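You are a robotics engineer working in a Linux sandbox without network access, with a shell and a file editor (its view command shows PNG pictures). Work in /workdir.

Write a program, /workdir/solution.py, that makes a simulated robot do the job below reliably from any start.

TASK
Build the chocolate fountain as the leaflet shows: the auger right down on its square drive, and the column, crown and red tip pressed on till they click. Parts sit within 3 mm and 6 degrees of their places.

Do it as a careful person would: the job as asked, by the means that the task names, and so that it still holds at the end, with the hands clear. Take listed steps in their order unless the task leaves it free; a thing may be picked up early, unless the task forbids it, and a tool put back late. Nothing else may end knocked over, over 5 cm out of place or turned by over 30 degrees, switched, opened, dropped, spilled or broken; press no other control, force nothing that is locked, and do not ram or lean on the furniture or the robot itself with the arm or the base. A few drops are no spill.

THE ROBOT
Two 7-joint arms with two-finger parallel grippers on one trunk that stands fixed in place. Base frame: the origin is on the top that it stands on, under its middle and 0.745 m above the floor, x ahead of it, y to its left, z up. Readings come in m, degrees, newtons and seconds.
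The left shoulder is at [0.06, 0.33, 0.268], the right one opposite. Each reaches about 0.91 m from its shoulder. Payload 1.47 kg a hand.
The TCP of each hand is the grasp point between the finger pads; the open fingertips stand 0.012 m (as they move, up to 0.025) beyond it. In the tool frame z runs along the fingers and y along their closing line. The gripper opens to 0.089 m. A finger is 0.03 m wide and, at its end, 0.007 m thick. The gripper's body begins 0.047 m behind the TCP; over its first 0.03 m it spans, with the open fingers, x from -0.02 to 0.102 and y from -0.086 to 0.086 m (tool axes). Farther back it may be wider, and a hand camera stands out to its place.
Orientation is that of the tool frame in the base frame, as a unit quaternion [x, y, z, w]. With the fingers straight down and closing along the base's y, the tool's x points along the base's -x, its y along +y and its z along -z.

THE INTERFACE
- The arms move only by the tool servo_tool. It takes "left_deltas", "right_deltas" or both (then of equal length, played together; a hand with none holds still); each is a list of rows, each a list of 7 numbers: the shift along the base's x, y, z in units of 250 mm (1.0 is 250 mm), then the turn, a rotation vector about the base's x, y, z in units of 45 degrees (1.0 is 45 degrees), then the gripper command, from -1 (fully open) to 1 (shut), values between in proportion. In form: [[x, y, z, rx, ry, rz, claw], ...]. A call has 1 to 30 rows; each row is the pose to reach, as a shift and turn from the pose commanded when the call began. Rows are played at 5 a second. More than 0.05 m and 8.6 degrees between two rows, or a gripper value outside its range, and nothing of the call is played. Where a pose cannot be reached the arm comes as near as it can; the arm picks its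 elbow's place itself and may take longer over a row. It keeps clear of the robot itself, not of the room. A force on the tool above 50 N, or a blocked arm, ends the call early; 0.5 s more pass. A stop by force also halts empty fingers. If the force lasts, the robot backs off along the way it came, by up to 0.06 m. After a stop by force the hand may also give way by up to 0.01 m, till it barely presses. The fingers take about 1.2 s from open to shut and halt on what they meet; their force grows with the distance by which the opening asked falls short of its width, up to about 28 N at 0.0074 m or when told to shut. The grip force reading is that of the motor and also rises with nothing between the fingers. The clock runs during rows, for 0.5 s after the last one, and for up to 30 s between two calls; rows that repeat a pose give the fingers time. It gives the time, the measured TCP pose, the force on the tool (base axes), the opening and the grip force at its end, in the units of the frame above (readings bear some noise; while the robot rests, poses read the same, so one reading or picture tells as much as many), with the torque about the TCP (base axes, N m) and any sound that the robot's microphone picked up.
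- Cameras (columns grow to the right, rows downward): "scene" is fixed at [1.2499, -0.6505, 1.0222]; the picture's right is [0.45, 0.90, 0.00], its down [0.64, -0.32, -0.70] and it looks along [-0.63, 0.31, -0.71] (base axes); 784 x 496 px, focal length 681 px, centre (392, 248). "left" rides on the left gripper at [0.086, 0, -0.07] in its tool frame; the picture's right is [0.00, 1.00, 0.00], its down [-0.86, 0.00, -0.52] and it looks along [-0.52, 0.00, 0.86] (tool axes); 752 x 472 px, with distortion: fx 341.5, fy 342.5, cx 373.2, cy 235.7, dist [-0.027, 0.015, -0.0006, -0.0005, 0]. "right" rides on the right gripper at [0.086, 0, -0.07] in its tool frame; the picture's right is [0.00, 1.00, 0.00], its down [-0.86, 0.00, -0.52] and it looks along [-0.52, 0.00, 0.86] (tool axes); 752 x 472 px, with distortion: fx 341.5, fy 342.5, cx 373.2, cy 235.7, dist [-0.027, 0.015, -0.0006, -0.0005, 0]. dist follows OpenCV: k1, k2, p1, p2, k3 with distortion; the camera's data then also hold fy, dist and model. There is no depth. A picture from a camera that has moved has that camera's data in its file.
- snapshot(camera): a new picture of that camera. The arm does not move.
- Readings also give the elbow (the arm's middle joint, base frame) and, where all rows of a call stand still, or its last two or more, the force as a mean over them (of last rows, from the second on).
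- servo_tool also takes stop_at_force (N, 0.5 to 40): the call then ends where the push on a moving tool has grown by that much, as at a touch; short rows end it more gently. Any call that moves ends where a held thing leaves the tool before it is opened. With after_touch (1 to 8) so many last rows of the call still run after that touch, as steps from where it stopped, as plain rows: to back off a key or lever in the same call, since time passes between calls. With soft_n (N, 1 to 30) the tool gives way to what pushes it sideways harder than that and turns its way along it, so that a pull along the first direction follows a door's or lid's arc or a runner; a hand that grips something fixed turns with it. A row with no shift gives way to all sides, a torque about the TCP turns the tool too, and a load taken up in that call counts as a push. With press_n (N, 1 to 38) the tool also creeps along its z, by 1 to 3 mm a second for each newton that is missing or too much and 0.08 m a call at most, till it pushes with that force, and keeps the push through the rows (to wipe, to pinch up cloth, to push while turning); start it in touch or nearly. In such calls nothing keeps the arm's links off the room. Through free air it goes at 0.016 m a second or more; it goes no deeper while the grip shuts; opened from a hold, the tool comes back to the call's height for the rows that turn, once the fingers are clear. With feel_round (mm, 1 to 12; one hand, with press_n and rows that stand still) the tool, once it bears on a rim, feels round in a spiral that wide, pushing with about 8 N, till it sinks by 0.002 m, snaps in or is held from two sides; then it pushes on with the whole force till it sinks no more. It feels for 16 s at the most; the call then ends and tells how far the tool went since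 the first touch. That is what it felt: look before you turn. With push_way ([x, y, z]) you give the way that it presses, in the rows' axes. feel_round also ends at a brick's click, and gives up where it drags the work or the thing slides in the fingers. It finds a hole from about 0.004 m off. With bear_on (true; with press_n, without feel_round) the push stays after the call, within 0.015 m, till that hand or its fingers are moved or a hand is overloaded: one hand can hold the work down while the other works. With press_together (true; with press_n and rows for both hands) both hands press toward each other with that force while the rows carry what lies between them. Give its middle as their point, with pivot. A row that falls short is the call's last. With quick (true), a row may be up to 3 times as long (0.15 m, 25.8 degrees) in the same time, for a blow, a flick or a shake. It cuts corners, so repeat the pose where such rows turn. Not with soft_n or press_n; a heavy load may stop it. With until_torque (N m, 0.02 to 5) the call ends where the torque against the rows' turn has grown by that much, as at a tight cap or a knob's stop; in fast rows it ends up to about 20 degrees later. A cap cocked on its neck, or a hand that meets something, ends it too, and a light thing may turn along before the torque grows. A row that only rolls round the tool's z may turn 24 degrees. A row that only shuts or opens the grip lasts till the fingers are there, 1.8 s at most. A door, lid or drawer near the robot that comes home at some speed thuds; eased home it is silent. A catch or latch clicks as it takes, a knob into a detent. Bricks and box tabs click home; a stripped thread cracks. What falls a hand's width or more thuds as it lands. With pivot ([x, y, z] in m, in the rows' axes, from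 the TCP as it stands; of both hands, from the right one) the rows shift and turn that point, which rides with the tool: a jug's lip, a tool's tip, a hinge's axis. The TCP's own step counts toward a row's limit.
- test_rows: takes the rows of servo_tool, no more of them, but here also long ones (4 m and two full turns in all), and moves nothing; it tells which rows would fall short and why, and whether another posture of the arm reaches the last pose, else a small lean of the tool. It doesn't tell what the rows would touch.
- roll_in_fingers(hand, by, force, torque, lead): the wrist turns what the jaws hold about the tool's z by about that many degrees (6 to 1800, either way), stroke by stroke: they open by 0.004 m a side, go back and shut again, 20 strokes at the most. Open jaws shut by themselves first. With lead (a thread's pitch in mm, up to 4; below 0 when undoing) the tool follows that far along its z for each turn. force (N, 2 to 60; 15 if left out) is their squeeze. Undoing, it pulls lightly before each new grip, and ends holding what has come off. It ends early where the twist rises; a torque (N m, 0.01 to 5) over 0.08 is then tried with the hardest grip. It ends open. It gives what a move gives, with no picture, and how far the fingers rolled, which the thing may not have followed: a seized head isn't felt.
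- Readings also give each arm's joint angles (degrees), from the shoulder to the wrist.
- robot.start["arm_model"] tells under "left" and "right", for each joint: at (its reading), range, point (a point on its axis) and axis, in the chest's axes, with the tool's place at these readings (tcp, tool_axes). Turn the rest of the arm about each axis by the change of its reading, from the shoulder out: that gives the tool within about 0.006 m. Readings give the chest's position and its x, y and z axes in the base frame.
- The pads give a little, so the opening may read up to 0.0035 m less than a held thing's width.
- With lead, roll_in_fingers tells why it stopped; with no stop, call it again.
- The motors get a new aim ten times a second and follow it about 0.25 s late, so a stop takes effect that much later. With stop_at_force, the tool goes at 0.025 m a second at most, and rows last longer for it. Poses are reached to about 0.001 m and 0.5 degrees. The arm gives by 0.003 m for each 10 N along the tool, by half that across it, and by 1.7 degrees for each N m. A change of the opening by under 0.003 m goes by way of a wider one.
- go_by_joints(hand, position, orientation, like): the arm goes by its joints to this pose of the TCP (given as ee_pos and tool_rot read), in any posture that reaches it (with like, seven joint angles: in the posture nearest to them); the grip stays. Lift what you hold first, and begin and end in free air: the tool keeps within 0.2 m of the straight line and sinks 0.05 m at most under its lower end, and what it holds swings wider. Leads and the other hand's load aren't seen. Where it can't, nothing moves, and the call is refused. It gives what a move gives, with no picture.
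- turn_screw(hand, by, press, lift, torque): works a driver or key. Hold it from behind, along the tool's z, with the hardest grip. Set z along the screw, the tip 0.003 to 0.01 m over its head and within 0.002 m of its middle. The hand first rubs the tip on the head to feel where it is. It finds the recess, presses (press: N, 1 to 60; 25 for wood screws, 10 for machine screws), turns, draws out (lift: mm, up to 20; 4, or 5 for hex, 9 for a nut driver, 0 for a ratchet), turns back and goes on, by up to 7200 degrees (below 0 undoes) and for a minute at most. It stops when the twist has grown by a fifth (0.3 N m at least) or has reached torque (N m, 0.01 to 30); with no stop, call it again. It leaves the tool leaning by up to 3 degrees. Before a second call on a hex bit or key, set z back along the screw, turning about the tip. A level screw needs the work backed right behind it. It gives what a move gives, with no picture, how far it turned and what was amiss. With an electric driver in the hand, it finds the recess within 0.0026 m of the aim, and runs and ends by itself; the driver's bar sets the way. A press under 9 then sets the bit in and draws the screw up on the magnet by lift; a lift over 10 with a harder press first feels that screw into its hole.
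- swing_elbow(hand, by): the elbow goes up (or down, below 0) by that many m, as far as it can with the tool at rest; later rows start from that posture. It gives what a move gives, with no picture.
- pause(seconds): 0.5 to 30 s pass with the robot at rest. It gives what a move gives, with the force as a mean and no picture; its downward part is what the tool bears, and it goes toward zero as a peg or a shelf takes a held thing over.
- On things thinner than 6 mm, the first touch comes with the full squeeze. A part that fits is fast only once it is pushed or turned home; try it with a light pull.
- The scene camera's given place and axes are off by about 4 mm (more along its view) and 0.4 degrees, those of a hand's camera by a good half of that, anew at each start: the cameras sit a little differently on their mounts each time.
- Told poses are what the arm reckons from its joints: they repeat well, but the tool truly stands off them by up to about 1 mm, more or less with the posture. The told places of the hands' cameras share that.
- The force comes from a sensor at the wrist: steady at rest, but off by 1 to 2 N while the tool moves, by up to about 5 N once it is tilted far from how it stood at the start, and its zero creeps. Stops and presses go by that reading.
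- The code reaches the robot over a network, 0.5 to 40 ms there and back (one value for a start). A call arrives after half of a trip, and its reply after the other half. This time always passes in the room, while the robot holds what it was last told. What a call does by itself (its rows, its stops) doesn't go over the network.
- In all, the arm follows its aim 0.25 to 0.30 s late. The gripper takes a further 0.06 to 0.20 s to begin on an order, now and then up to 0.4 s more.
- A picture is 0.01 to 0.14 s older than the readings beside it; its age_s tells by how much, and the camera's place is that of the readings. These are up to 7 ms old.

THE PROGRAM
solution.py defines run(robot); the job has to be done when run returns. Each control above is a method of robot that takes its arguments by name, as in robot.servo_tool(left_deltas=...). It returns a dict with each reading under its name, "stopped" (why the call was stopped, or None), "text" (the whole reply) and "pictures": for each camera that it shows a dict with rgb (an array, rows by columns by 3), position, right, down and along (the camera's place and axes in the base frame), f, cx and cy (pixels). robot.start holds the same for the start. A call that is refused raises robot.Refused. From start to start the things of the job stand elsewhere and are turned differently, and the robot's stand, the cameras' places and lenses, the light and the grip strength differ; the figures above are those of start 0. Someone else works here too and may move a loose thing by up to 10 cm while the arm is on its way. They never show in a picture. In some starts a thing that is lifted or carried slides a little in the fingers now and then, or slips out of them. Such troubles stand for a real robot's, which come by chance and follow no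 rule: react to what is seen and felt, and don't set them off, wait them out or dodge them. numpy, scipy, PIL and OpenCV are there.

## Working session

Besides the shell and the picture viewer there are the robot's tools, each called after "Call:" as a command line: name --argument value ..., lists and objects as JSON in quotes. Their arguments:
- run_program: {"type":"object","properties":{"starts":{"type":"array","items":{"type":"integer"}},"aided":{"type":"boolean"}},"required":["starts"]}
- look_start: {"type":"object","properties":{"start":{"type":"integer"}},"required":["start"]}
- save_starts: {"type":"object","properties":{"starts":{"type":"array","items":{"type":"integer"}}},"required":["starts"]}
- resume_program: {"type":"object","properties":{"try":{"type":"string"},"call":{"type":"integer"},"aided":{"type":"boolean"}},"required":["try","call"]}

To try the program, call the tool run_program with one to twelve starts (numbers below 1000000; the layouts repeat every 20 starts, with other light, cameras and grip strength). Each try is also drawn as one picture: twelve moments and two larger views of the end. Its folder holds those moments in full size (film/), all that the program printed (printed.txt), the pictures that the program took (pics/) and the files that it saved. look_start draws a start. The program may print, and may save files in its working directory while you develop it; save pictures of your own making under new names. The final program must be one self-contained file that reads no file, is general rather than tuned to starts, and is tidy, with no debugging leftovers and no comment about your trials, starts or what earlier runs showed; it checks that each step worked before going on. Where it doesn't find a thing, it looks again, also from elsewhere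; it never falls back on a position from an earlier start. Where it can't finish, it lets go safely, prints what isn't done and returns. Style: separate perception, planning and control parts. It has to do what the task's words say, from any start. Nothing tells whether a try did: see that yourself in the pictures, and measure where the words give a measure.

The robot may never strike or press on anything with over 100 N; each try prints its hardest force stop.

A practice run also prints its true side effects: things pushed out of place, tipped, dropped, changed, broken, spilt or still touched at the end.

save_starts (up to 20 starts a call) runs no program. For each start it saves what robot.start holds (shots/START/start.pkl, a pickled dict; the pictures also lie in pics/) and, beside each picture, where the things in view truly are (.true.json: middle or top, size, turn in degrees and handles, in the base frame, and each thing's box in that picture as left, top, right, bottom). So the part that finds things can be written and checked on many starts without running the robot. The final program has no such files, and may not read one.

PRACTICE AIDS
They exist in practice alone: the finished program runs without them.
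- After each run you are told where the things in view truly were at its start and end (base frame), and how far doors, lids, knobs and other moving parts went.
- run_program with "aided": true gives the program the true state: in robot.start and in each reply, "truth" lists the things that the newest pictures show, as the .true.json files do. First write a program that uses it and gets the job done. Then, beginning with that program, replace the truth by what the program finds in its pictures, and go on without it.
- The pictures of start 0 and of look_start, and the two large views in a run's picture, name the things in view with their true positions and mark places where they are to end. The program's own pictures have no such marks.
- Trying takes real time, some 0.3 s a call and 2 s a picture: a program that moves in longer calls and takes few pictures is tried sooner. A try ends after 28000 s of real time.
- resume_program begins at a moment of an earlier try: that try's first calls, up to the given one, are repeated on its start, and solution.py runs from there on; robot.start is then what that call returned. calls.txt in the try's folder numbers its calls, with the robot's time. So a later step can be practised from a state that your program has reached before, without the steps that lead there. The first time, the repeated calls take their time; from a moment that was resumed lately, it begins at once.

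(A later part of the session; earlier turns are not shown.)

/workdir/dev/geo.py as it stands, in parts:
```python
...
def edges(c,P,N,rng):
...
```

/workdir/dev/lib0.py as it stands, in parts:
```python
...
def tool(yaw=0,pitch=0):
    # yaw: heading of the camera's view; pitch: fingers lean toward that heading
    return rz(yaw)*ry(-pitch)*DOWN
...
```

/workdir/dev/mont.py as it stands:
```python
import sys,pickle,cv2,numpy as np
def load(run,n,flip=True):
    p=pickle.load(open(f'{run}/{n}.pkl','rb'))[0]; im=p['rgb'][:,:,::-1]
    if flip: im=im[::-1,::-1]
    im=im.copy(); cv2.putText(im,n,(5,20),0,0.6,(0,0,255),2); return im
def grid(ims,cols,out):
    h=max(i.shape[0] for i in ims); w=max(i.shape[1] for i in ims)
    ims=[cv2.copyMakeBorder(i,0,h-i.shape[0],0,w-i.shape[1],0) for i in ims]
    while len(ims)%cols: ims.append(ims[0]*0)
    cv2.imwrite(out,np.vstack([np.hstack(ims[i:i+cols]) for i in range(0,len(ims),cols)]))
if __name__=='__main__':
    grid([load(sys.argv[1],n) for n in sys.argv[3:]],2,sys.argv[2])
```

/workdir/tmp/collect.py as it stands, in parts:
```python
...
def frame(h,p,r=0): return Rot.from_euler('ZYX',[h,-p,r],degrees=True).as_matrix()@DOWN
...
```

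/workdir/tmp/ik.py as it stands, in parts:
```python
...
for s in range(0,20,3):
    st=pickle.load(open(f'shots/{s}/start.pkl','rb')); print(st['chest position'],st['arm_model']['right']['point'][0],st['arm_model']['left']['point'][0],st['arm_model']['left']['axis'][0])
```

View /workdir/tmp/m.png

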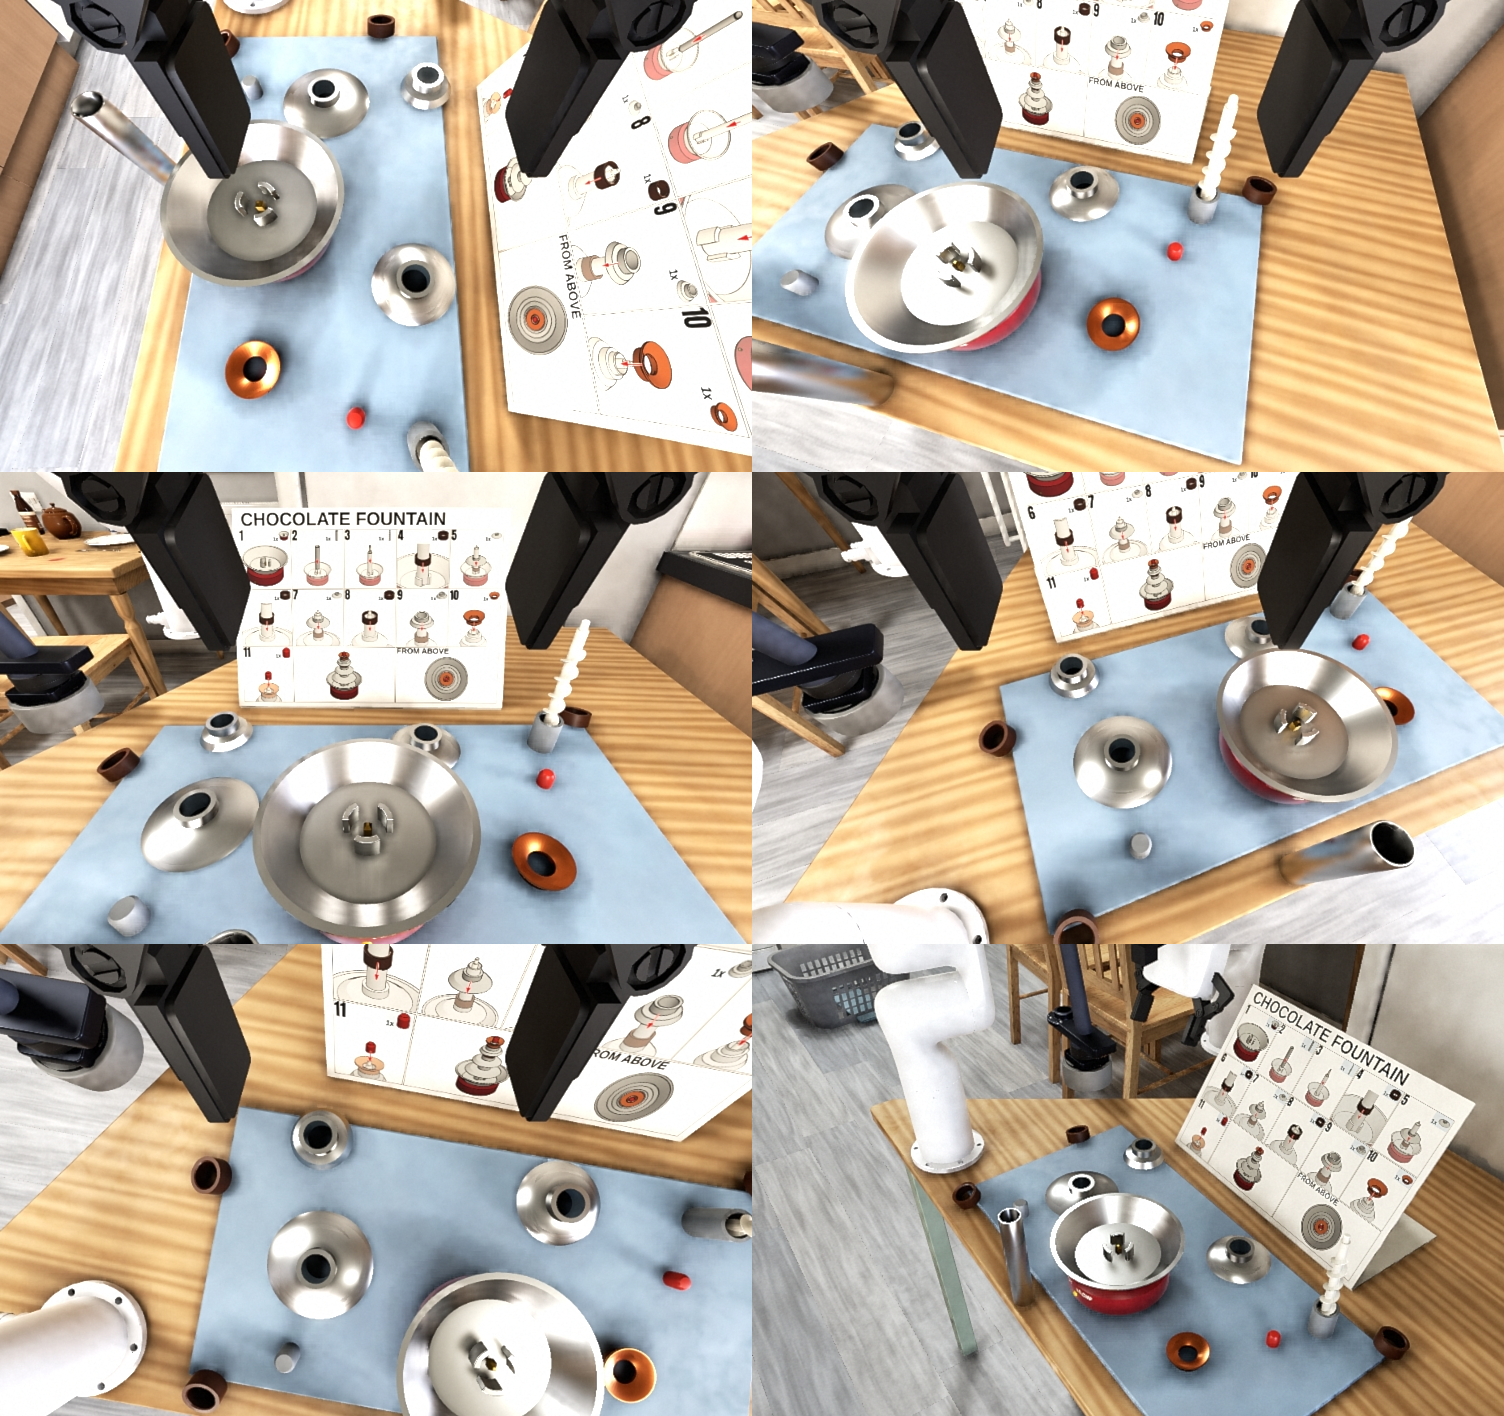

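```bash
cd /workdir; cat > src/a_head.py <<'E'
"""Builds the chocolate fountain with the right arm and its hand camera.

Every part is a solid of revolution of known section. Perception fits these sections to the edges in the
pictures, planning picks grips and ways that clear everything, and control moves the arm and feels each
part home. Lengths are in metres (sections in mm) and angles in degrees.
"""
from dataclasses import dataclass, field, replace
from functools import lru_cache

import cv2
import numpy as np
from scipy.spatial.transform import Rotation

MM = 0.001
UP = np.array([0.0, 0.0, 1.0])


# ======================================================================================================
# Geometry and the things of the job
# ======================================================================================================

def unit(v):
    return v / np.maximum(np.linalg.norm(v, axis=-1, keepdims=True), 1e-12)


def length(v):
    return float(np.linalg.norm(v))


def level(heading):
    """The level unit vector with this heading."""
    return np.array([np.cos(np.radians(heading)), np.sin(np.radians(heading)), 0.0])


def heading_of(v):
    return np.degrees(np.arctan2(v[..., 1], v[..., 0]))


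def angle_between(a, b):
    return float(np.degrees(np.arccos(np.clip(a @ b, -1, 1))))


def turn(rotation_vector):
    return Rotation.from_rotvec(rotation_vector).as_matrix()


def turn_onto(a, b):
    """The least rotation that takes direction a to direction b."""
    axis = np.cross(a, b)
    if length(axis) < 1e-9:
        axis = across(a)[0]
    return turn(unit(axis) * np.radians(angle_between(a, b)))


def across(axis):
    """Two unit vectors square to the axis (or to each of many axes) and to each other."""
    other = np.where(np.abs(axis[..., :1]) < 0.8, [1.0, 0.0, 0.0], [0.0, 1.0, 0.0])
    second = unit(np.cross(axis, other))
    return np.cross(second, axis), second


FINGERS_DOWN = np.diag([-1.0, 1.0, -1.0])


def attitude(heading, pitch, roll=0.0):
    """Tool axes: the camera looks along the heading, and the fingers lean that way by the pitch."""
    return Rotation.from_euler('ZYX', [heading, -pitch, roll], degrees=True).as_matrix() @ FINGERS_DOWN


def attitude_angles(axes):
    return Rotation.from_matrix(axes @ FINGERS_DOWN).as_euler('ZYX', degrees=True) * [1, -1, 1]


@dataclass(frozen=True)
class Pose:
    """A place and axes (as columns) of the tool."""
    at: np.ndarray
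    axes: np.ndarray

    def shifted(self, by):
        return Pose(self.at + by, self.axes)

    def turned(self, rotation, about):
        return Pose(about + rotation @ (self.at - about), rotation @ self.axes)

    def outward(self, points):
        return self.at + points @ self.axes.T

    def inward(self, points):
        return (points - self.at) @ self.axes


class Shape:
    """A solid of revolution.

    section: (radius, height) corners, up the outside and in over the top.
    creases: the corners that show as edges; top: those of them that always show from above.
    """

    def __init__(self, name, colour, section, creases, top):
        self.name, self.colour = name, colour
        self.section = np.array(section, float) * MM
        self.creases = self.section[list(creases)]
        self.top = self.section[list(top)]
        self.radius, self.height = self.section.max(0)
        self.foot_radius = self.section[self.section[:, 1] < 2 * MM, 0].max()


def tier(name, rim, bend):
    section = [(15.4, 0), (rim - 1.5, 0), (rim, 1), bend, (21, 13), (21, 26), (15.4, 26)]
    return Shape(name, 'steel', section, creases=(2, 4, 5, 6), top=(2, 5, 6))


BASE = Shape('base', 'steel', [(0, 0), (70, 0), (70, 50), (91, 82), (91, 84), (85.3, 84), (59, 54), (0, 54)],
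             creases=(4, 5, 6), top=(4, 5))
COLUMN = Shape('column', 'steel', [(13, 0), (15, 0), (15, 162), (13, 162)], creases=(1, 2, 3), top=(2, 3))
AUGER = Shape('auger', 'white', [(0, 0), (6, 0), (6, 168), (4, 168), (4, 178), (0, 178)], creases=(1, 2, 4), top=(4,))
SPACER = Shape('spacer', 'brown', [(16.6, 0), (21, 0), (21, 18), (16.6, 18), (15.5, 17), (15.5, 1)],
               creases=(0, 1, 2, 3), top=(2, 3))
LARGE_TIER = tier('large tier', 60, (40, 9))
MEDIUM_TIER = tier('medium tier', 48, (35, 9))
SMALL_TIER = tier('small tier', 36, (30, 10))
CROWN = Shape('crown', 'copper', [(15.3, 0), (18, 0), (18, 9), (28, 15.5), (28, 18), (12.5, 10.5), (12.5, 8), (15.3, 8)],
              creases=(1, 3, 4, 5), top=(4, 5))
TIP = Shape('red tip', 'red', [(4.3, 0), (9, 0), (9, 16), (6, 20), (0, 20), (0, 10), (4.3, 10)],
            creases=(1, 2, 3), top=(2,))
CUP = Shape('cup', 'steel', [(13, 0), (17, 0), (17, 45), (13, 45)], creases=(1, 2, 3), top=(2, 3))
PEG = Shape('peg', 'steel', [(0, 0), (11, 0), (11, 25), (0, 25)], creases=(1, 2), top=(2,))


@dataclass(frozen=True, eq=False)
class Thing:
    """A shape somewhere: the middle of its foot, its axis, and how well the pictures bear that out."""
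    shape: Shape
    foot: np.ndarray
    axis: np.ndarray = field(default_factory=UP.copy)
    support: float = 0.0

    def point(self, height):
        return self.foot + height * self.axis

    @property
    def middle(self):
        return self.point(self.shape.height / 2)

    @property
    def tilt(self):
        return angle_between(self.axis, UP)

    def inward(self, pose):
        return replace(self, foot=pose.inward(self.foot), axis=self.axis @ pose.axes)

    def outward(self, pose):
        return replace(self, foot=pose.outward(self.foot), axis=pose.axes @ self.axis)


OPEN = 0.0887
CAMERA = np.array([0.086, 0.0, -0.07])


def fingertip(opening):
    """How far the fingertips stand beyond the TCP at this opening."""
    return np.sqrt(0.055 ** 2 - (opening / 2 - 0.0089) ** 2) - 0.030


def finger_links(opening):
    """Each finger's pad and linkage, as the corners of convex bodies in the tool's frame."""
    inner, end = opening / 2, fingertip(opening)
    pad = [(inner, end), (inner + 0.007, end), (inner + 0.016, end - 0.045), (inner, end - 0.045)]
    linkage = [(inner + 0.004, end - 0.035), (inner + 0.022, end - 0.040), (inner + 0.040, end - 0.066),
               (0.055, -0.085), (0.005, -0.085), (0.005, -0.062)]
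    return [np.array([(x, side * y, z) for y, z in outline for x in (-half, half)])
            for outline, half in ((pad, 0.015), (linkage, 0.018)) for side in (-1, 1)]

E
cat > src/b_perception.py <<'E'

# ======================================================================================================
# Perception
# ======================================================================================================

class Mount:
    """How the hand camera truly sits against its told place: a shift and a turn in the camera's axes."""

    def __init__(self):
        self.error = np.zeros(6)


class View:
    """A picture of the hand camera, rid of distortion, with the tool's pose and opening at the time."""

    def __init__(self, picture, tool, opening, mount):
        self.tool, self.opening, self.mount = tool, opening, mount
        self.focal = np.array([picture['f'], picture.get('fy', picture['f'])])
        self.centre = np.array([picture['cx'], picture['cy']])
        self.told_at = np.array(picture['position'], float)
        self.told_axes = Rotation.from_matrix(np.array([picture[k] for k in ('right', 'down', 'along')]).T).as_matrix()
        self.size = np.array(picture['rgb'].shape[1::-1])
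        lens = np.array([[self.focal[0], 0, self.centre[0]], [0, self.focal[1], self.centre[1]], [0, 0, 1]])
        maps = cv2.initUndistortRectifyMap(lens, np.array(picture.get('dist', np.zeros(5)), float), None, lens,
                                           tuple(map(int, self.size)), cv2.CV_32FC1)
        self.rgb = cv2.remap(np.float32(picture['rgb']), *maps, cv2.INTER_CUBIC, borderMode=cv2.BORDER_REPLICATE)
        self.rgb = cv2.GaussianBlur(self.rgb.clip(0, 255), (0, 0), 0.6)
        self.tone = 30 * (self.rgb + 4) ** 0.6 / 3.5
        self.grains = {}
        self.place()
        self.fingers = np.zeros(self.rgb.shape[:2], np.uint8)
        for corners in finger_links(opening):
            hull = cv2.convexHull(np.int32(self.project(tool.outward(corners)).clip(-3000, 3000)))
            cv2.fillConvexPoly(self.fingers, hull, 1)
        self.fingers = cv2.dilate(self.fingers, np.ones((7, 7))) > 0

    def place(self):
        """Sets the camera's place and axes from what is known of its mount."""
        self.at = self.told_at + self.told_axes @ self.mount.error[:3]
        self.axes = self.told_axes @ turn(self.mount.error[3:])

    def project(self, points):
        local = (points - self.at) @ self.axes
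        return local[..., :2] / np.maximum(local[..., 2:], 0.005) * self.focal + self.centre

    def index(self, pixels):
        whole = np.clip(pixels + 0.5, 0, self.size - 1).astype(np.int32)
        return whole[..., 1], whole[..., 0]

    def shows(self, points, pixels):
        """Which points lie within the picture and not behind a finger."""
        within = ((pixels > 4) & (pixels < self.size - 5)).all(-1)
        between = np.abs((points - self.tool.at) @ self.tool.axes[:, 1]) < self.opening / 2 + 0.5 * MM
        return within & (between | ~self.fingers[self.index(pixels)])

    def agreement(self, pixels, normals, blur):
        """Near 1 where an edge with this normal passes the pixel, near -1 where one crosses it, else 0."""
        if blur not in self.grains:
            dx, dy = (cv2.Scharr(self.tone, cv2.CV_32F, *order) / 32 for order in ((1, 0), (0, 1)))
            xx, yy, xy = (cv2.GaussianBlur((a * b).sum(2), (0, 0), blur) for a, b in ((dx, dx), (dy, dy), (dx, dy)))
            self.grains[blur] = np.dstack([xx - yy, 2 * xy]) / (xx + yy + 6.0 ** 2)[..., None]
        grain = self.grains[blur][self.index(pixels)]
        x, y = normals[..., 0], normals[..., 1]
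        return grain[..., 0] * (x * x - y * y) + grain[..., 1] * 2 * x * y

    def nearest_edges(self, pixels, normals, reach):
        """Along each normal: how far off the most likely edge lies (pixels), and its strength."""
        steps = np.arange(-reach - 1, reach + 1.01, 0.5)
        tangents = normals[:, ::-1] * [1, -1]
        line = pixels[:, None] + normals[:, None] * steps[:, None]
        colours = sum(cv2.remap(self.tone, np.float32(line + side * tangents[:, None]), None, cv2.INTER_CUBIC,
                                borderMode=cv2.BORDER_REPLICATE) for side in (-1.2, 0, 1.2)) / 3
        slope, steps = np.linalg.norm(colours[:, 2:] - colours[:, :-2], axis=2), steps[2:-2]
        before, here, after = slope[:, :-2], slope[:, 1:-1], slope[:, 2:]
        merit = (here >= before) * (here >= after) * np.sqrt(here) * np.exp(-0.5 * (steps / (0.7 * reach)) ** 2)
        best = np.arange(len(pixels)), merit.argmax(1)
        fine = (before[best] - after[best]) / (before[best] - 2 * here[best] + after[best] - 1e-6)
        return steps[best[1]] + 0.25 * fine.clip(-1, 1), here[best] * (merit[best] > 0)


def hidden_by(thing, points, eye):
    """Which points the thing hides from the eye."""
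    start, ray = points - thing.foot, unit(eye - points)
    z0, dz = start @ thing.axis, ray @ thing.axis
    start, ray = start - z0[:, None] * thing.axis, ray - dz[:, None] * thing.axis
    rr, rs, ss, z0, dz = (v[:, None] for v in ((ray * ray).sum(1), (ray * start).sum(1), (start * start).sum(1), z0, dz))
    corner = thing.shape.section
    side = np.roll(corner, -1, 0) - corner
    nr, nz = unit(side)[:, 1], -unit(side)[:, 0]
    gap = nr * corner[:, 0] + nz * (corner[:, 1] - z0)
    a, b, c = nr ** 2 * rr - (nz * dz) ** 2, nr ** 2 * rs + gap * nz * dz, nr ** 2 * ss - gap ** 2
    root = np.sqrt(np.maximum(b * b - a * c, 0))
    way = np.stack([-b - root, -b + root]) / np.where(np.abs(a) < 1e-14, 1e-14, a)
    r = np.sqrt(np.maximum(rr * way ** 2 + 2 * rs * way + ss, 0)) - corner[:, 0]
    z = z0 + dz * way - corner[:, 1]
    along = (r * side[:, 0] + z * side[:, 1]) / (side ** 2).sum(1)
    hit = (np.abs(r * nr + z * nz) < 1e-6) & (along >= 0) & (along <= 1) & (way > 0.8 * MM)
    return hit.any((0, 2))


def contour(thing, view, others=()):
    """Points on the thing's visible creases and outline, with their pixels and the normals there."""
    shape, toward = thing.shape, view.at - thing.foot
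    height = toward @ thing.axis
    first = unit(toward - height * thing.axis + 1e-9 * across(thing.axis)[0])
    axes = np.array([first, np.cross(thing.axis, first), thing.axis])
    spacing = 4 * length(view.at - thing.middle) / view.focal[0]
    points, tangents = [], []
    for r, z in shape.creases:
        angle = np.linspace(0, 2 * np.pi, int(np.clip(2 * np.pi * r / spacing, 14, 100)), endpoint=False)
        points.append(np.c_[r * np.cos(angle), r * np.sin(angle), np.full(len(angle), z)])
        tangents.append(np.c_[-np.sin(angle), np.cos(angle), 0 * angle])
    for (r0, z0), (r1, z1) in zip(shape.section[:-1], shape.section[1:]):
        if z1 - z0 < 2.9 * MM or shape is BASE:
            continue
        cosine = (r0 + (r1 - r0) * (height - z0) / (z1 - z0)) / max(toward @ first, 1e-6)
        if abs(cosine) < 0.9:
            count = int(np.clip(np.hypot(r1 - r0, z1 - z0) / spacing, 2, 40))
            share = (np.arange(count)[:, None] + 1) / (count + 1)
            for sine in np.sqrt(1 - cosine ** 2) * np.array([-1, 1]):
                low, high = (np.array([(r + 1e-5) * cosine, (r + 1e-5) * sine, z]) for r, z in ((r0, z0), (r1, z1)))
                points.append(low + share * (high - low))
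                tangents.append(np.tile(unit(high - low), (count, 1)))
    points, tangents = thing.foot + np.vstack(points) @ axes, np.vstack(tangents) @ axes
    seen = view.shows(points, view.project(points))
    sight = unit(thing.middle - view.at)
    for other in (thing, *others):
        reach = sum(np.hypot(t.shape.radius, t.shape.height / 2) for t in (thing, other))
        if seen.any() and length(np.cross(other.middle - view.at, sight)) < reach:
            seen[seen] = ~hidden_by(other, points[seen], view.at)
    points, pixels = points[seen], view.project(points[seen])
    normals = unit(view.project(points + 1e-4 * tangents[seen]) - pixels)[:, ::-1] * [1, -1]
    return points, pixels, normals


def support(thing, views, others=()):
    """How well the pictures bear the thing out, from about 0 to 1; too little of it in view counts as 0."""
    marks = [view.agreement(*contour(thing, view, others)[1:], 0.7) for view in views]
    weights = [min(len(mark), 60) for mark in marks]
    return sum(w * mark.mean() for w, mark in zip(weights, marks) if w) / (sum(weights) + 6)


def edge_terms(thing, view, others, reach):
    """Misses of the thing's contour in one view, their weights, and how they change with thing and camera."""
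    points, pixels, normals = contour(thing, view, others)
    if len(points) < 6:
        return np.zeros(0), np.zeros(0), np.zeros((0, 5)), np.zeros((0, 6))
    miss, strength = view.nearest_edges(pixels, normals, reach)
    local = (points - view.at) @ view.axes
    pull = normals * view.focal / local[:, 2:]
    pull = np.c_[pull, -(pull * local[:, :2]).sum(1) / local[:, 2]]
    world = pull @ view.axes.T
    by_thing = np.c_[world, np.cross(points - thing.middle, world) @ np.transpose(across(thing.axis))]
    by_camera = -np.c_[pull, np.cross(local, pull)]
    weight = strength ** 2 / (strength ** 2 + 6.0 ** 2) * min(1, 50 / len(points)) / 0.6 ** 2
    return miss, weight, by_thing, by_camera


@dataclass(frozen=True)
class Belief:
    """Where a thing is thought to be: the spread of its middle along three axes, and of its tilt."""
    thing: Thing
    spread: tuple = (10 * MM, 10 * MM, 1.5 * MM)
    tilt: float = 3.0
    axes: np.ndarray = field(default_factory=lambda: np.eye(3))

    def terms(self, thing):
        stiffness = np.zeros((5, 5))
        stiffness[:3, :3] = self.axes @ np.diag(1 / np.square(self.spread)) @ self.axes.T
        stiffness[3:, 3:] = np.eye(2) / np.radians(self.tilt) ** 2
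        off = np.r_[self.thing.middle - thing.middle, across(thing.axis) @ np.cross(thing.axis, self.thing.axis)]
        return stiffness, stiffness @ off


def fit(beliefs, views, others=(), reaches=(5, 3, 2, 1.5, 1.5), start=None, mount=None):
    """Moves the things till their contours lie on edges. Given a mount, it is put right as well."""
    things = list(start or [belief.thing for belief in beliefs])
    count = 5 * len(things)
    mount_stiffness = np.diag(1 / np.square([3 * MM] * 3 + [np.radians(0.3)] * 3))
    for reach in reaches:
        blocks = [(i, *edge_terms(thing, view, [*things[:i], *things[i + 1:], *others], reach))
                  for i, thing in enumerate(things) for view in views]
        miss, weight = (np.concatenate([block[k] for block in blocks]) for k in (1, 2))
        slopes = np.vstack([np.c_[np.zeros((len(a), 5 * i)), a, np.zeros((len(a), count - 5 * i - 5)), b * bool(mount)]
                            for i, _, _, a, b in blocks])
        stiffness, pull = np.zeros((count + 6, count + 6)), np.zeros(count + 6)
        for i, (belief, thing) in enumerate(zip(beliefs, things)):
            stiffness[5 * i:5 * i + 5, 5 * i:5 * i + 5], pull[5 * i:5 * i + 5] = belief.terms(thing)
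        stiffness[count:, count:] = mount_stiffness
        if mount:
            pull[count:] = -mount_stiffness @ mount.error
        step = np.zeros(count + 6)
        for scale in reach * np.array([0.6, 0.4, 0.25, 0.25]):
            weighted = slopes.T * (weight / (1 + ((miss - slopes @ step) / scale) ** 2))
            step = np.linalg.solve(weighted @ slopes + stiffness, weighted @ miss + pull)
        for i, (thing, change) in enumerate(zip(things, step[:count].reshape(-1, 5))):
            axis = turn(change[3:] @ across(thing.axis)) @ thing.axis
            things[i] = Thing(thing.shape, thing.middle + change[:3] - axis * thing.shape.height / 2, axis)
        if mount:
            mount.error = mount.error + step[count:]
            for view in views:
                view.place()
    return [replace(thing, support=support(thing, views, [*things[:i], *things[i + 1:], *others]))
            for i, thing in enumerate(things)]

E
cat > dev/u.py <<'E'
import sys,pickle,glob,time,json,types
sys.path.insert(0,'/workdir/dev')
from mont import grid
def src(): return ''.join(open(f).read() for f in sorted(glob.glob('/workdir/src/*.py')))
open('/workdir/tmp/fount.py','w').write(src()); sys.path.insert(0,'/workdir/tmp')
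import fount
from fount import *
np.set_printoptions(precision=2,suppress=True,linewidth=200)
CAMAX=np.array([[0,1,0],[-0.856,0,-0.517],[-0.517,0,0.856]]).T
def mkview(pic,w,mount):
    A=np.array([pic[k] for k in('right','down','along')]).T; R=Rotation.from_matrix(A@CAMAX.T).as_matrix()
    return View(pic,Pose(np.array(pic['position'])-R@CAMERA,R),w,mount)
def old(run,n,w,mount): return mkview(pickle.load(open(f'/workdir/runs/{run}/{n}.pkl','rb'))[0],w,mount)
def draw(v,things,crop=None,size=None,mask=False,others=True,label=None):
    im=(255*(v.rgb[...,::-1]/255)**0.8).astype(np.uint8).copy()
    if mask: im[cv2.morphologyEx(v.fingers.astype(np.uint8),cv2.MORPH_GRADIENT,np.ones((2,2)))>0]=(255,0,255)
    P=[contour(t,v,[o for o in things if o is not t] if others else ())[1] for t in things]
    lo=np.zeros(2,int); hi=v.size; f=1
    if crop is not None:
        t=crop; A=v.project(t.middle+np.array([[a*t.shape.radius,b*t.shape.radius,c*t.shape.height/2] for a in(-1,1) for b in(-1,1) for c in(-1,1)])@np.array([*across(t.axis),t.axis]))
        c=(A.min(0)+A.max(0))/2; h=min((A.max(0)-A.min(0)).max()/2+6,300); lo=(c-h).astype(int); hi=lo+int(2*h); f=size/int(2*h)
        im=cv2.warpAffine(im,np.array([[f,0,(0.5-lo[0])*f-0.5],[0,f,(0.5-lo[1])*f-0.5]]),(size,size),flags=cv2.INTER_CUBIC)
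    for p in P:
        for q in ((p-lo+0.5)*f-0.5).clip(-99,9999): cv2.circle(im,(int(q[0]*16),int(q[1]*16)),14,(0,255,0),-1,cv2.LINE_AA,4)
    im=im[::-1,::-1].copy()
    if label: cv2.putText(im,label,(4,16),0,0.5,(0,0,255),1)
    return im
NAMES={'white auger':AUGER,'brown spacer':SPACER,'large fountain tier':LARGE_TIER,'medium fountain tier':MEDIUM_TIER,'small fountain tier':SMALL_TIER,'fountain column':COLUMN,'copper crown':CROWN,'red auger tip':TIP,'chocolate fountain base':BASE}
def survey(n):
    d=pickle.load(open(f'/workdir/data/survey_{n}.pkl','rb')); m=Mount()
    views=[mkview(v[0],OPEN,m) for v in d['views']]; T={}
    for tl in [d['start']['truth'],d['scene'][1]]+[v[2] for v in d['views']]:
        for t in tl: T[(t['name'],round(t['centre'][0],2),round(t['centre'][1],2))]=t
    return views,m,list(T.values())
def true_thing(t):
    s=NAMES[t['name']]; return Thing(s,np.array(t['centre'])-UP*s.height/2)
ALL=sorted(int(f.split('_')[-1][:-4]) for f in glob.glob('/workdir/data/survey_*.pkl'))
E
cat > tmp/t1.py <<'E'
import sys; sys.path.insert(0,'dev')
from u import *
for n in ALL:
    views,m,T=survey(n); th=[true_thing(t) for t in T if t['name'] in NAMES and t['tilt']==0 and 'auger' not in t['name'][-5:]]
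    b=[t for t in th if t.shape is BASE][0]; t0=time.time()
    r=fit([Belief(b,(0.01,0.01,0.001),0.1)],views,reaches=(8,6,4,3,2,1.5),mount=m)[0]
    print(n,'cal',m.error[:3]*1e3,np.degrees(m.error[3:]),'base',(r.foot-b.foot)*1e3,round(r.support,2),'%.2fs'%(time.time()-t0))
    if n==32:
        R=fit([Belief(t) for t in th],views)
        for a,c in zip(th,R): print('   ',a.shape.name,(c.middle-a.middle)*1e3,round(c.tilt,1),round(c.support,2))
m=Mount()
ims=[draw(views[1],[],mask=True),draw(old('008_start7','small_up',0.0416,m),[],mask=True),draw(old('008_start7','tip_over',0.018,m),[],mask=True),draw(old('008_start7','small_over',0.0,m),[],mask=True)]
grid(ims,2,'tmp/m.png')
E
python3 tmp/t1.py
```

```text
1 cal [ 1.63  0.62 -3.38] [-0.14 -0.01 -0.31] base [ 0.3  -1.93 -0.77] 0.72 0.15s
2 cal [ 1.19 -1.55 -0.35] [-0.33  0.32 -0.24] base [-0.28  0.69 -2.27] 0.77 0.14s
10 cal [ 3.34 -0.24  2.58] [-0.26 -0.09 -0.09] base [ 0.31 -0.16 -0.41] 0.77 0.14s
14 cal [-0.51  0.47 -1.71] [-0.07 -0.26 -0.01] base [-2.04  0.59 -1.42] 0.76 0.14s
20 cal [ 2.17 -1.99 -0.61] [ 0.07 -0.09  0.15] base [ 0.29 -0.34 -1.18] 0.71 0.14s
23 cal [-1.23  0.17 -3.12] [-0.21 -0.05  0.09] base [-1.12  0.97 -0.71] 0.76 0.14s
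24 cal [-1.91 -0.07 -1.48] [-0.25  0.11  0.06] base [-0.4  -1.85 -1.27] 0.76 0.14s
25 cal [-0.66 -2.41 -2.3 ] [-0.3  -0.26  0.1 ] base [-1.92 -1.35 -1.52] 0.73 0.14s
26 cal [ 2.1   2.8  -3.61] [ 0.   -0.11 -0.16] base [-2.17 -0.09 -0.4 ] 0.7 0.14s
28 cal [ 2.38 -1.13 -0.23] [-0.2   0.17 -0.24] base [ 0.51  0.5  -0.47] 0.77 0.14s
29 cal [ 1.65 -0.32 -0.49] [-0.19 -0.03 -0.09] base [ 0.28  1.52 -0.56] 0.76 0.14s
31 cal [1.12 1.26 1.12] [-0.17  0.01  0.2 ] base [-0.91 -2.56 -0.95] 0.76 0.14s
32 cal [0.74 0.6  0.5 ] [-0.04  0.01  0.26] base [-0.34  0.4  -0.86] 0.73 0.14s
    large tier [-0.25  0.89 -0.57] 0.2 0.74
    medium tier [ 0.41  0.53 -0.82] 0.3 0.67
    small tier [ 0.03  1.3  -1.09] 0.4 0.65
    column [-0.68  0.8  -1.04] 0.4 0.76
    crown [-0.11  0.21 -1.11] 0.4 0.89
    red tip [ 0.48  0.21 -2.18] 2.7 0.62
    base [-0.33  0.38 -0.86] 0.2 0.73
37 cal [-3.63  0.85 -0.14] [-0.34  0.03  0.18] base [ 2.52  0.01 -0.85] 0.74 0.14s
38 cal [-0.18  1.53 -2.99] [ 0.13 -0.   -0.  ] base [-0.16  2.01 -1.05] 0.74 0.14s
39 cal [-1.92 -1.76 -5.08] [-0.25  0.1   0.05] base [ 0.15  2.09 -1.82] 0.76 0.14s
```

View /workdir/tmp/m.png

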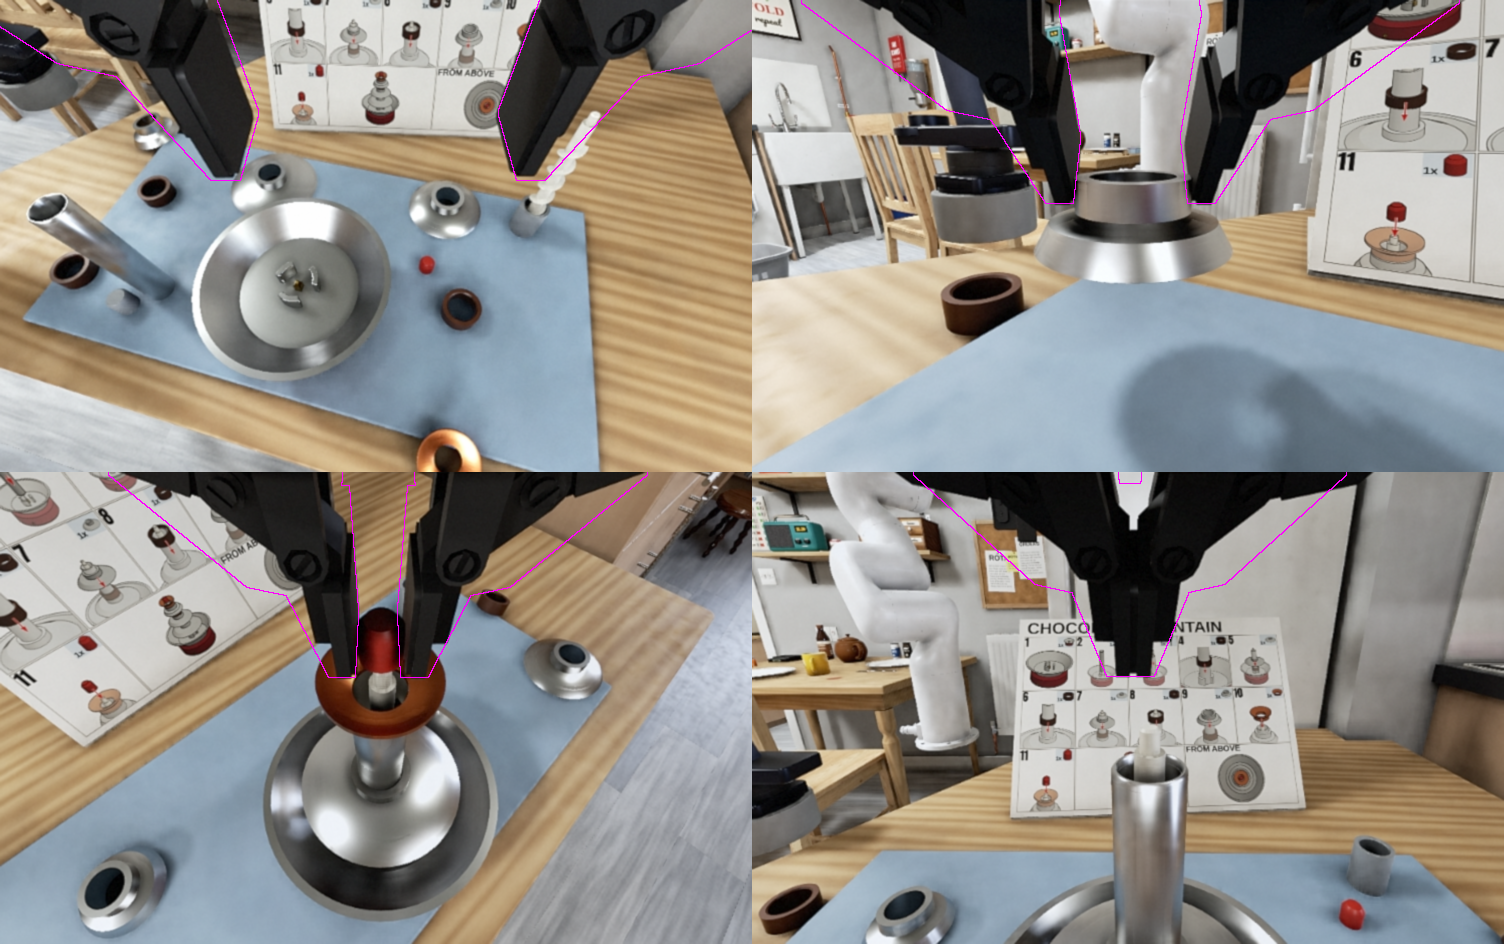

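```bash
cd /workdir; ls runs/00[4567]*/*.pkl | sed 's/runs.//;s/.pkl//' | tr '\n' ' '; cat > tmp/t2.py <<'E'
import sys; sys.path.insert(0,'dev')
from u import *
m=Mount(); R='008_start7'
W=dict(small_pre=.066,small_at=.066,small_up=.0416,small_over=0,small_near=0,small_seat=.04,small_done=.054,crown_pre=.075,crown_at=.075,crown_up=.0547,crown_over=.0547,crown_done=.075,tip_pre=.04,tip_at=.04,tip_up=.018,tip_over=.018,tip_done=.04,final=.04)
V={n:old(R,n,w,m) for n,w in W.items()}
base=Thing(BASE,np.array([.49,-.255,.01])); col=Thing(COLUMN,np.array([.49,-.255,.064])); lt=Thing(LARGE_TIER,np.array([.49,-.255,.102])); mt=Thing(MEDIUM_TIER,np.array([.781,-.291,.01]))
vs=[V[n] for n in('small_done','small_seat','crown_done','tip_over','tip_done','final','crown_pre')]
r=fit([Belief(t,(.003,.003,.001),.3) for t in(base,col,lt,mt)],vs,reaches=(10,8,6,4,3,2,1.5),mount=m)
print(m.error[:3]*1e3,np.degrees(m.error[3:]))
for v in V.values(): v.place()
for t in r: print(t.shape.name,t.foot*1e3,round(t.tilt,2),round(t.support,2))
def one(shape,foot,names,show,others=()):
    t=fit([Belief(Thing(shape,np.array(foot)),(.003,.003,.001),.5)],[V[n] for n in names],others,reaches=(8,6,4,3,2,1.5))[0]; print(shape.name,t.foot*1e3,round(t.tilt,2),round(t.support,2))
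    return [draw(V[n],[t],crop=t,size=500,label=n) for n in show]
ims=one(SMALL_TIER,[.252,-.125,.01],['small_pre','small_at'],['small_pre','small_at'])
ims+=[draw(V[n],r,crop=r[k],size=500) for n,k in(('small_seat',2),('final',2),('final',3))]
ims+=one(CROWN,[.49,-.255,.218],['crown_done','final','tip_done'],['final','crown_done'])
ims+=one(TIP,[.491,-.255,.232],['final','tip_done'],['final'])
ims+=one(CUP,[.72,-.085,.01],['small_done','small_seat','final','tip_pre'],['small_seat'])
grid(ims,3,'tmp/m.png')
E
python3 tmp/t2.py
```

```text
004_start0/auger1 004_start0/base0 004_start0/base1 004_start0/base2 004_start0/base3 004_start0/base4 004_start0/column_at 004_start0/column_held 004_start0/column_pre 004_start0/column_side 004_start0/column_under 004_start0/crown_at 004_start0/crown_held 004_start0/crown_pre 004_start0/crown_side 004_start0/crown_under 004_start0/g_0 004_start0/g_42 004_start0/g_42_90 004_start0/g_open 004_start0/g_open90 004_start0/large_at 004_start0/large_held 004_start0/large_pre 004_start0/large_side 004_start0/large_under 004_start0/r_0 004_start0/r_42 004_start0/r_open 004_start0/spacer1 004_start0/tip_at 004_start0/tip_held 004_start0/tip_pre 004_start0/tip_side 004_start0/tip_under 005_start7/col_at 005_start7/col_done 005_start7/col_near 005_start7/col_over 005_start7/room1 005_start7/room2 006_start7/aug_at 006_start7/aug_done 006_start7/aug_in 006_start7/aug_over 006_start7/aug_pre 006_start7/aug_up 007_start7/brown1_at 007_start7/brown1_done 007_start7/brown1_near 007_start7/brown1_over 007_start7/brown1_pre 007_start7/brown1_seat 007_start7/brown1_up 007_start7/large_at 007_start7/large_done 007_start7/large_near 007_start7/large_over 007_start7/large_pre 007_start7/large_seat 007_start7/large_up 007_start7/tw_at 007_start7/tw_done 007_start7/tw_pre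 [ 1.17  0.16 -4.2 ] [-0.14 -0.08  0.01]
base [ 490.76 -253.26    7.68] 0.08 0.75
column [ 490.78 -252.89   63.51] 0.14 0.46
large tier [ 490.36 -253.72  100.49] 0.25 0.68
medium tier [ 782.   -289.45    8.53] 0.14 0.71
small tier [ 251.93 -122.79    7.9 ] 0.23 0.71
crown [ 489.63 -253.41  216.13] 0.15 0.71
red tip [ 488.98 -255.25  232.63] 0.23 0.4
cup [721.17 -83.24   8.67] 0.19 0.55
```

View /workdir/tmp/m.png

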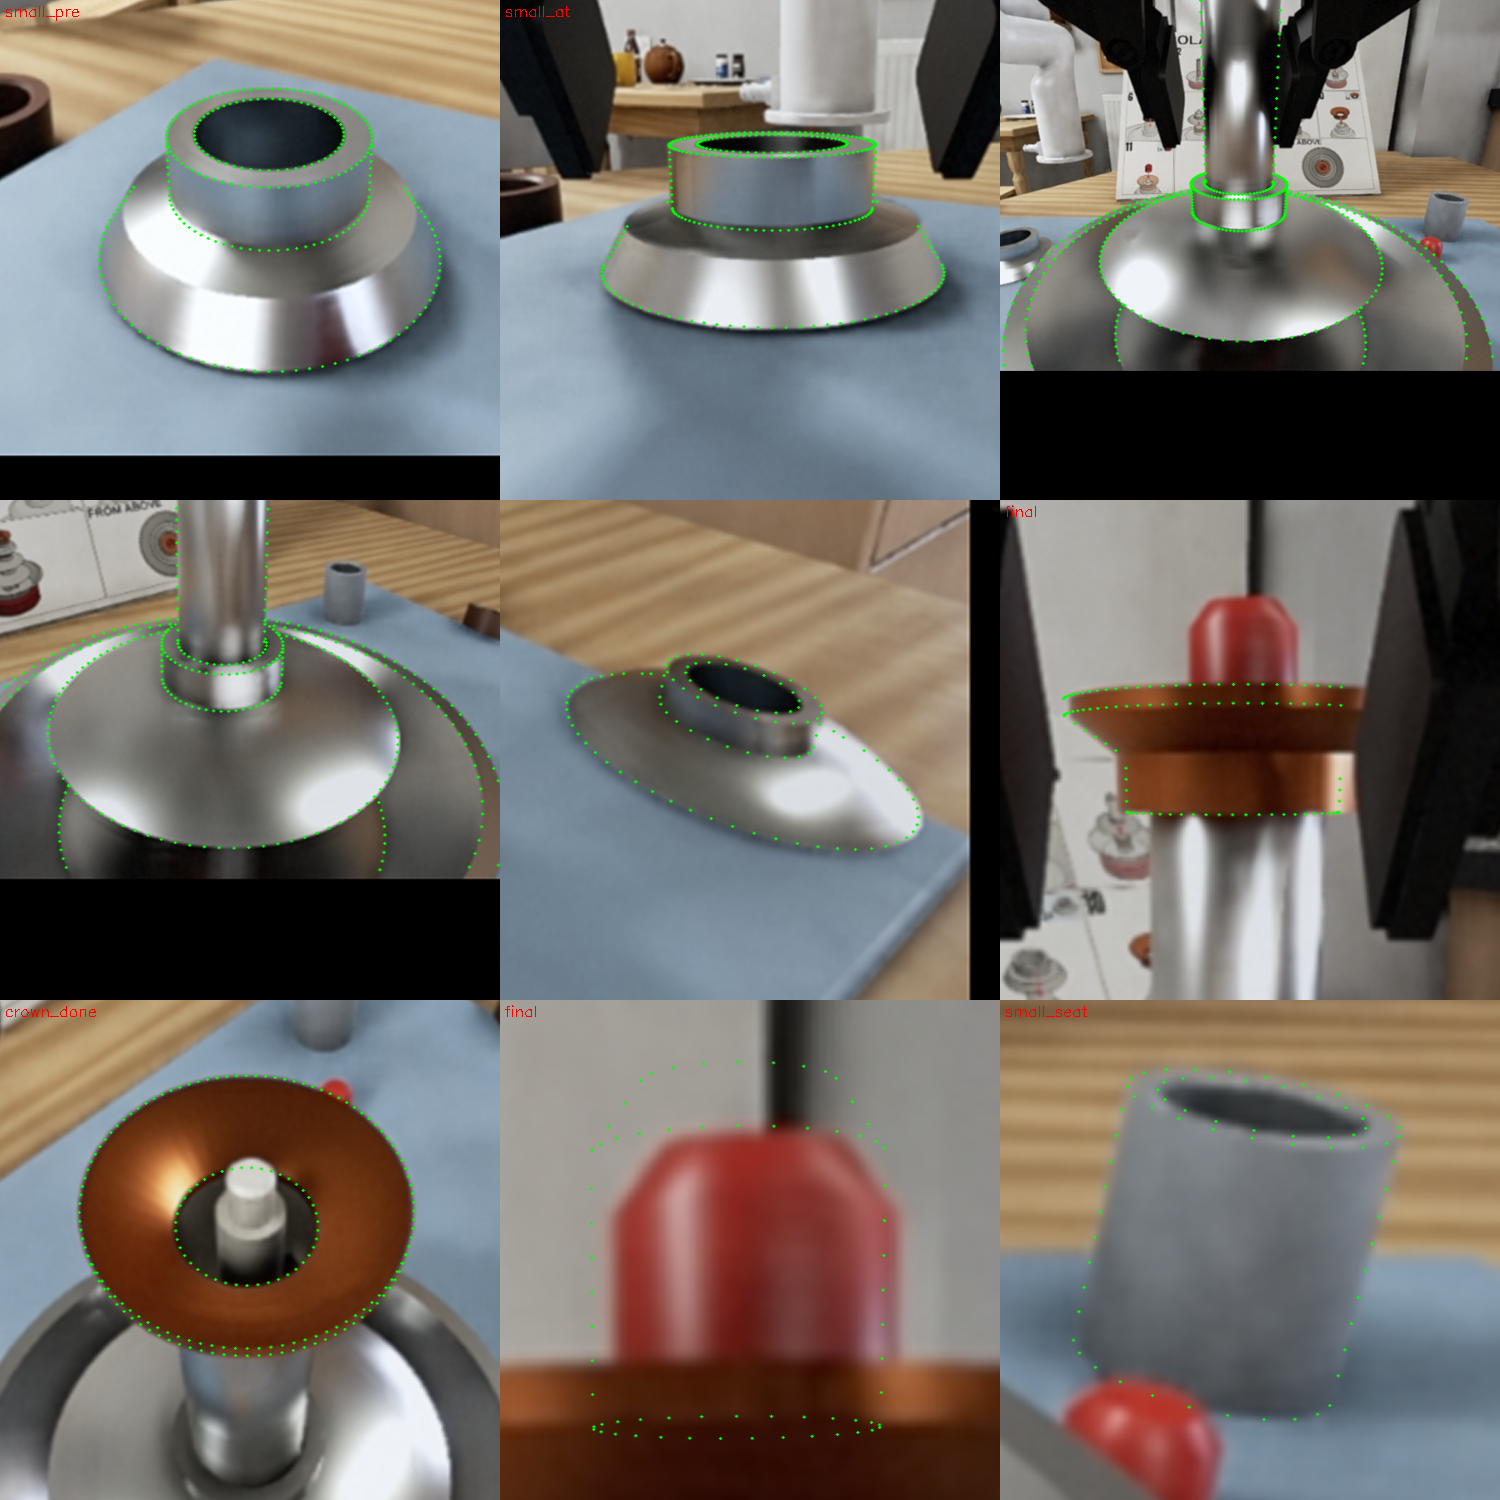

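```bash
cd /workdir; cat > tmp/t3.py <<'E'
exec(open('tmp/t2.py').read().split('def one')[0].replace('print(','(lambda *a:0)('))
from scipy.optimize import minimize
for n,w in dict(brown1_pre=.066,brown1_at=.066,brown1_up=.042,brown1_over=.042,large_pre=.066,large_at=.066,large_up=.042,large_over=.042).items(): V[n]=old('007_start7',n,w,m)
V['col_at']=old('005_start7','col_at',.06,m); V['col_done']=old('005_start7','col_done',.06,m); V['col_near']=old('005_start7','col_near',.03,m)
def cost(t,vs,others=()):
    c=0;k=0
    for v in vs:
        a,w,_,_=edge_terms(t,v,others,2.5); c+=np.log1p((a/0.5)**2).sum(); k+=len(a)
    return c/k
def tune(mk,x,groups,steps=(0.8,0.4,0.2,0.2)):
    x=np.array(x,float)
    def ev(x):
        s=mk(*x); c=0; out=[]
        for foot,names,oth in groups:
            vs=[V[n] for n in names]; t=fit([Belief(Thing(s,np.array(foot)),(.003,.003,.002),1)],vs,oth,reaches=(8,5,3,2,1.5))[0]; c+=cost(t,vs,oth); out.append(t)
        return c,out
    best,out=ev(x)
    for st in steps:
        for i in range(len(x)):
            for sg in(1,-1):
                for _ in range(3):
                    y=x.copy(); y[i]+=sg*st; c,o=ev(y)
                    if c<best: best,x,out=c,y,o
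                    else: break
    print(out[0].shape.name,x,round(best/len(groups),3),[(np.round(t.foot*1e3,1).tolist(),round(t.support,2)) for t in out]); return out
ims=[]
o=tune(lambda a,b,c,d,e:Shape('small','s',[(15.4,0),(34.5,0),(36,c),(a,b),(21,d),(21,26),(e,26)],(2,3,4,5,6),(2,)),[30.7,10,0.6,13,15.4],[([.252,-.123,.008],['small_pre','small_at'],())])
ims+=[draw(V['small_at'],o[:1],o[0],380)]
o=tune(lambda a,b,c,d,e:Shape('crown','s',[(15.3,0),(a,0),(a,b),(28,c),(28,18),(d,e),(12.5,8),(15.3,8)],(1,2,3,4,5),(2,)),[19.5,9,15.5,12.5,10.5],[([.49,-.2535,.216],['crown_done','final'],()),([.645,-.303,.008],['crown_pre','crown_at'],())]); cr=o[0]
ims+=[draw(V['final'],o[:1],o[0],380),draw(V['crown_at'],o[1:],o[1],380)]
o=tune(lambda a,b:Shape('tip','s',[(4.3,0),(9,0),(9,a),(b,20),(0,20)],(1,2,3),(2,)),[15,6],[([.491,-.254,.230],['tip_done','final'],(cr,)),([.678,-.128,.008],['tip_pre','tip_at'],())])
ims+=[draw(V['final'],o[:1],o[0],380),draw(V['tip_at'],o[1:],o[1],380)]
d=pickle.load(open('runs/007_start7/brown1_pre.pkl','rb'))[1]['truth']; sp=[t for t in d if 'spacer' in t['name']]; p0=V['brown1_at'].tool.at; sp=min(sp,key=lambda t:length(t['centre']-p0)); f=np.array(sp['centre'])-[0,-.0015,.0105]
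o=tune(lambda a,b:Shape('spacer','s',[(16.6,0),(b,0),(b,18),(a,18),(15.5,17),(15.5,1)],(0,1,2,3),(2,)),[16.6,21],[(f,['brown1_pre','brown1_at'],())])
ims+=[draw(V[n],o[:1],o[0],380) for n in('brown1_pre','brown1_at')]
for n in('brown1_up','brown1_over'):
    t=fit([Belief(o[0].inward(V['brown1_at'].tool).outward(V[n].tool),(.003,)*3,3)],[V[n]])[0]; print(n,t.inward(V[n].tool).foot*1e3,o[0].inward(V['brown1_at'].tool).foot*1e3,t.tilt,t.support); ims+=[draw(V[n],[t],t,380)]
o=tune(lambda a,b,c,d:Shape('large','s',[(15.4,0),(58.5,0),(60,c),(a,b),(21,d),(21,26),(15.4,26)],(2,4,5,6),(2,)),[45,8,1,13],[([.38,-.098,.008],['large_pre','large_at'],())])
ims+=[draw(V['large_at'],o[:1],o[0],380)]
o=tune(lambda a,b:Shape('peg','s',[(0,0),(a,0),(a,b),(0,b)],(1,2),(2,)),[11,25],[([.3,-.303,.008],['brown1_pre','col_at','large_pre','col_done'],())])
ims+=[draw(V['brown1_pre'],o[:1],o[0],380),draw(V['large_pre'],r[:1],r[0],380)]
grid(ims,4,'tmp/m.png')
E
time python3 tmp/t3.py
```

```text
small [31.7  9.4  0.6 13.8 15.4] 0.529 [([251.8, -122.5, 7.8], np.float64(0.65))]
crown [20.5  9.  15.1 12.7 10.5] 0.577 [([489.5, -253.4, 216.1], np.float64(0.65)), ([645.3, -303.3, 7.9], np.float64(0.84))]
tip [15.  6.] 0.871 [([491.5, -253.3, 229.3], np.float64(0.52)), ([678.2, -127.4, 6.5], np.float64(0.67))]
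spacer [16.6 21. ] 0.501 [([357.4, -287.2, 7.8], np.float64(0.8))]
brown1_up [ 8.63 -1.62 28.21] [11.66 -2.35 25.27] 2.9883864803088143 0.1172430026057108
brown1_over [11.4  -2.38 27.01] [11.66 -2.35 25.27] 0.7075662551762387 0.1433683374754218
large [43.2  8.6  1.2 14. ] 0.748 [([380.9, -97.4, 8.1], np.float64(0.7))]
peg [11.8 24.8] 1.243 [([297.8, -302.9, 8.3], np.float64(0.18))]
real	0m6.390s
user	0m6.705s
sys	0m0.252s
```

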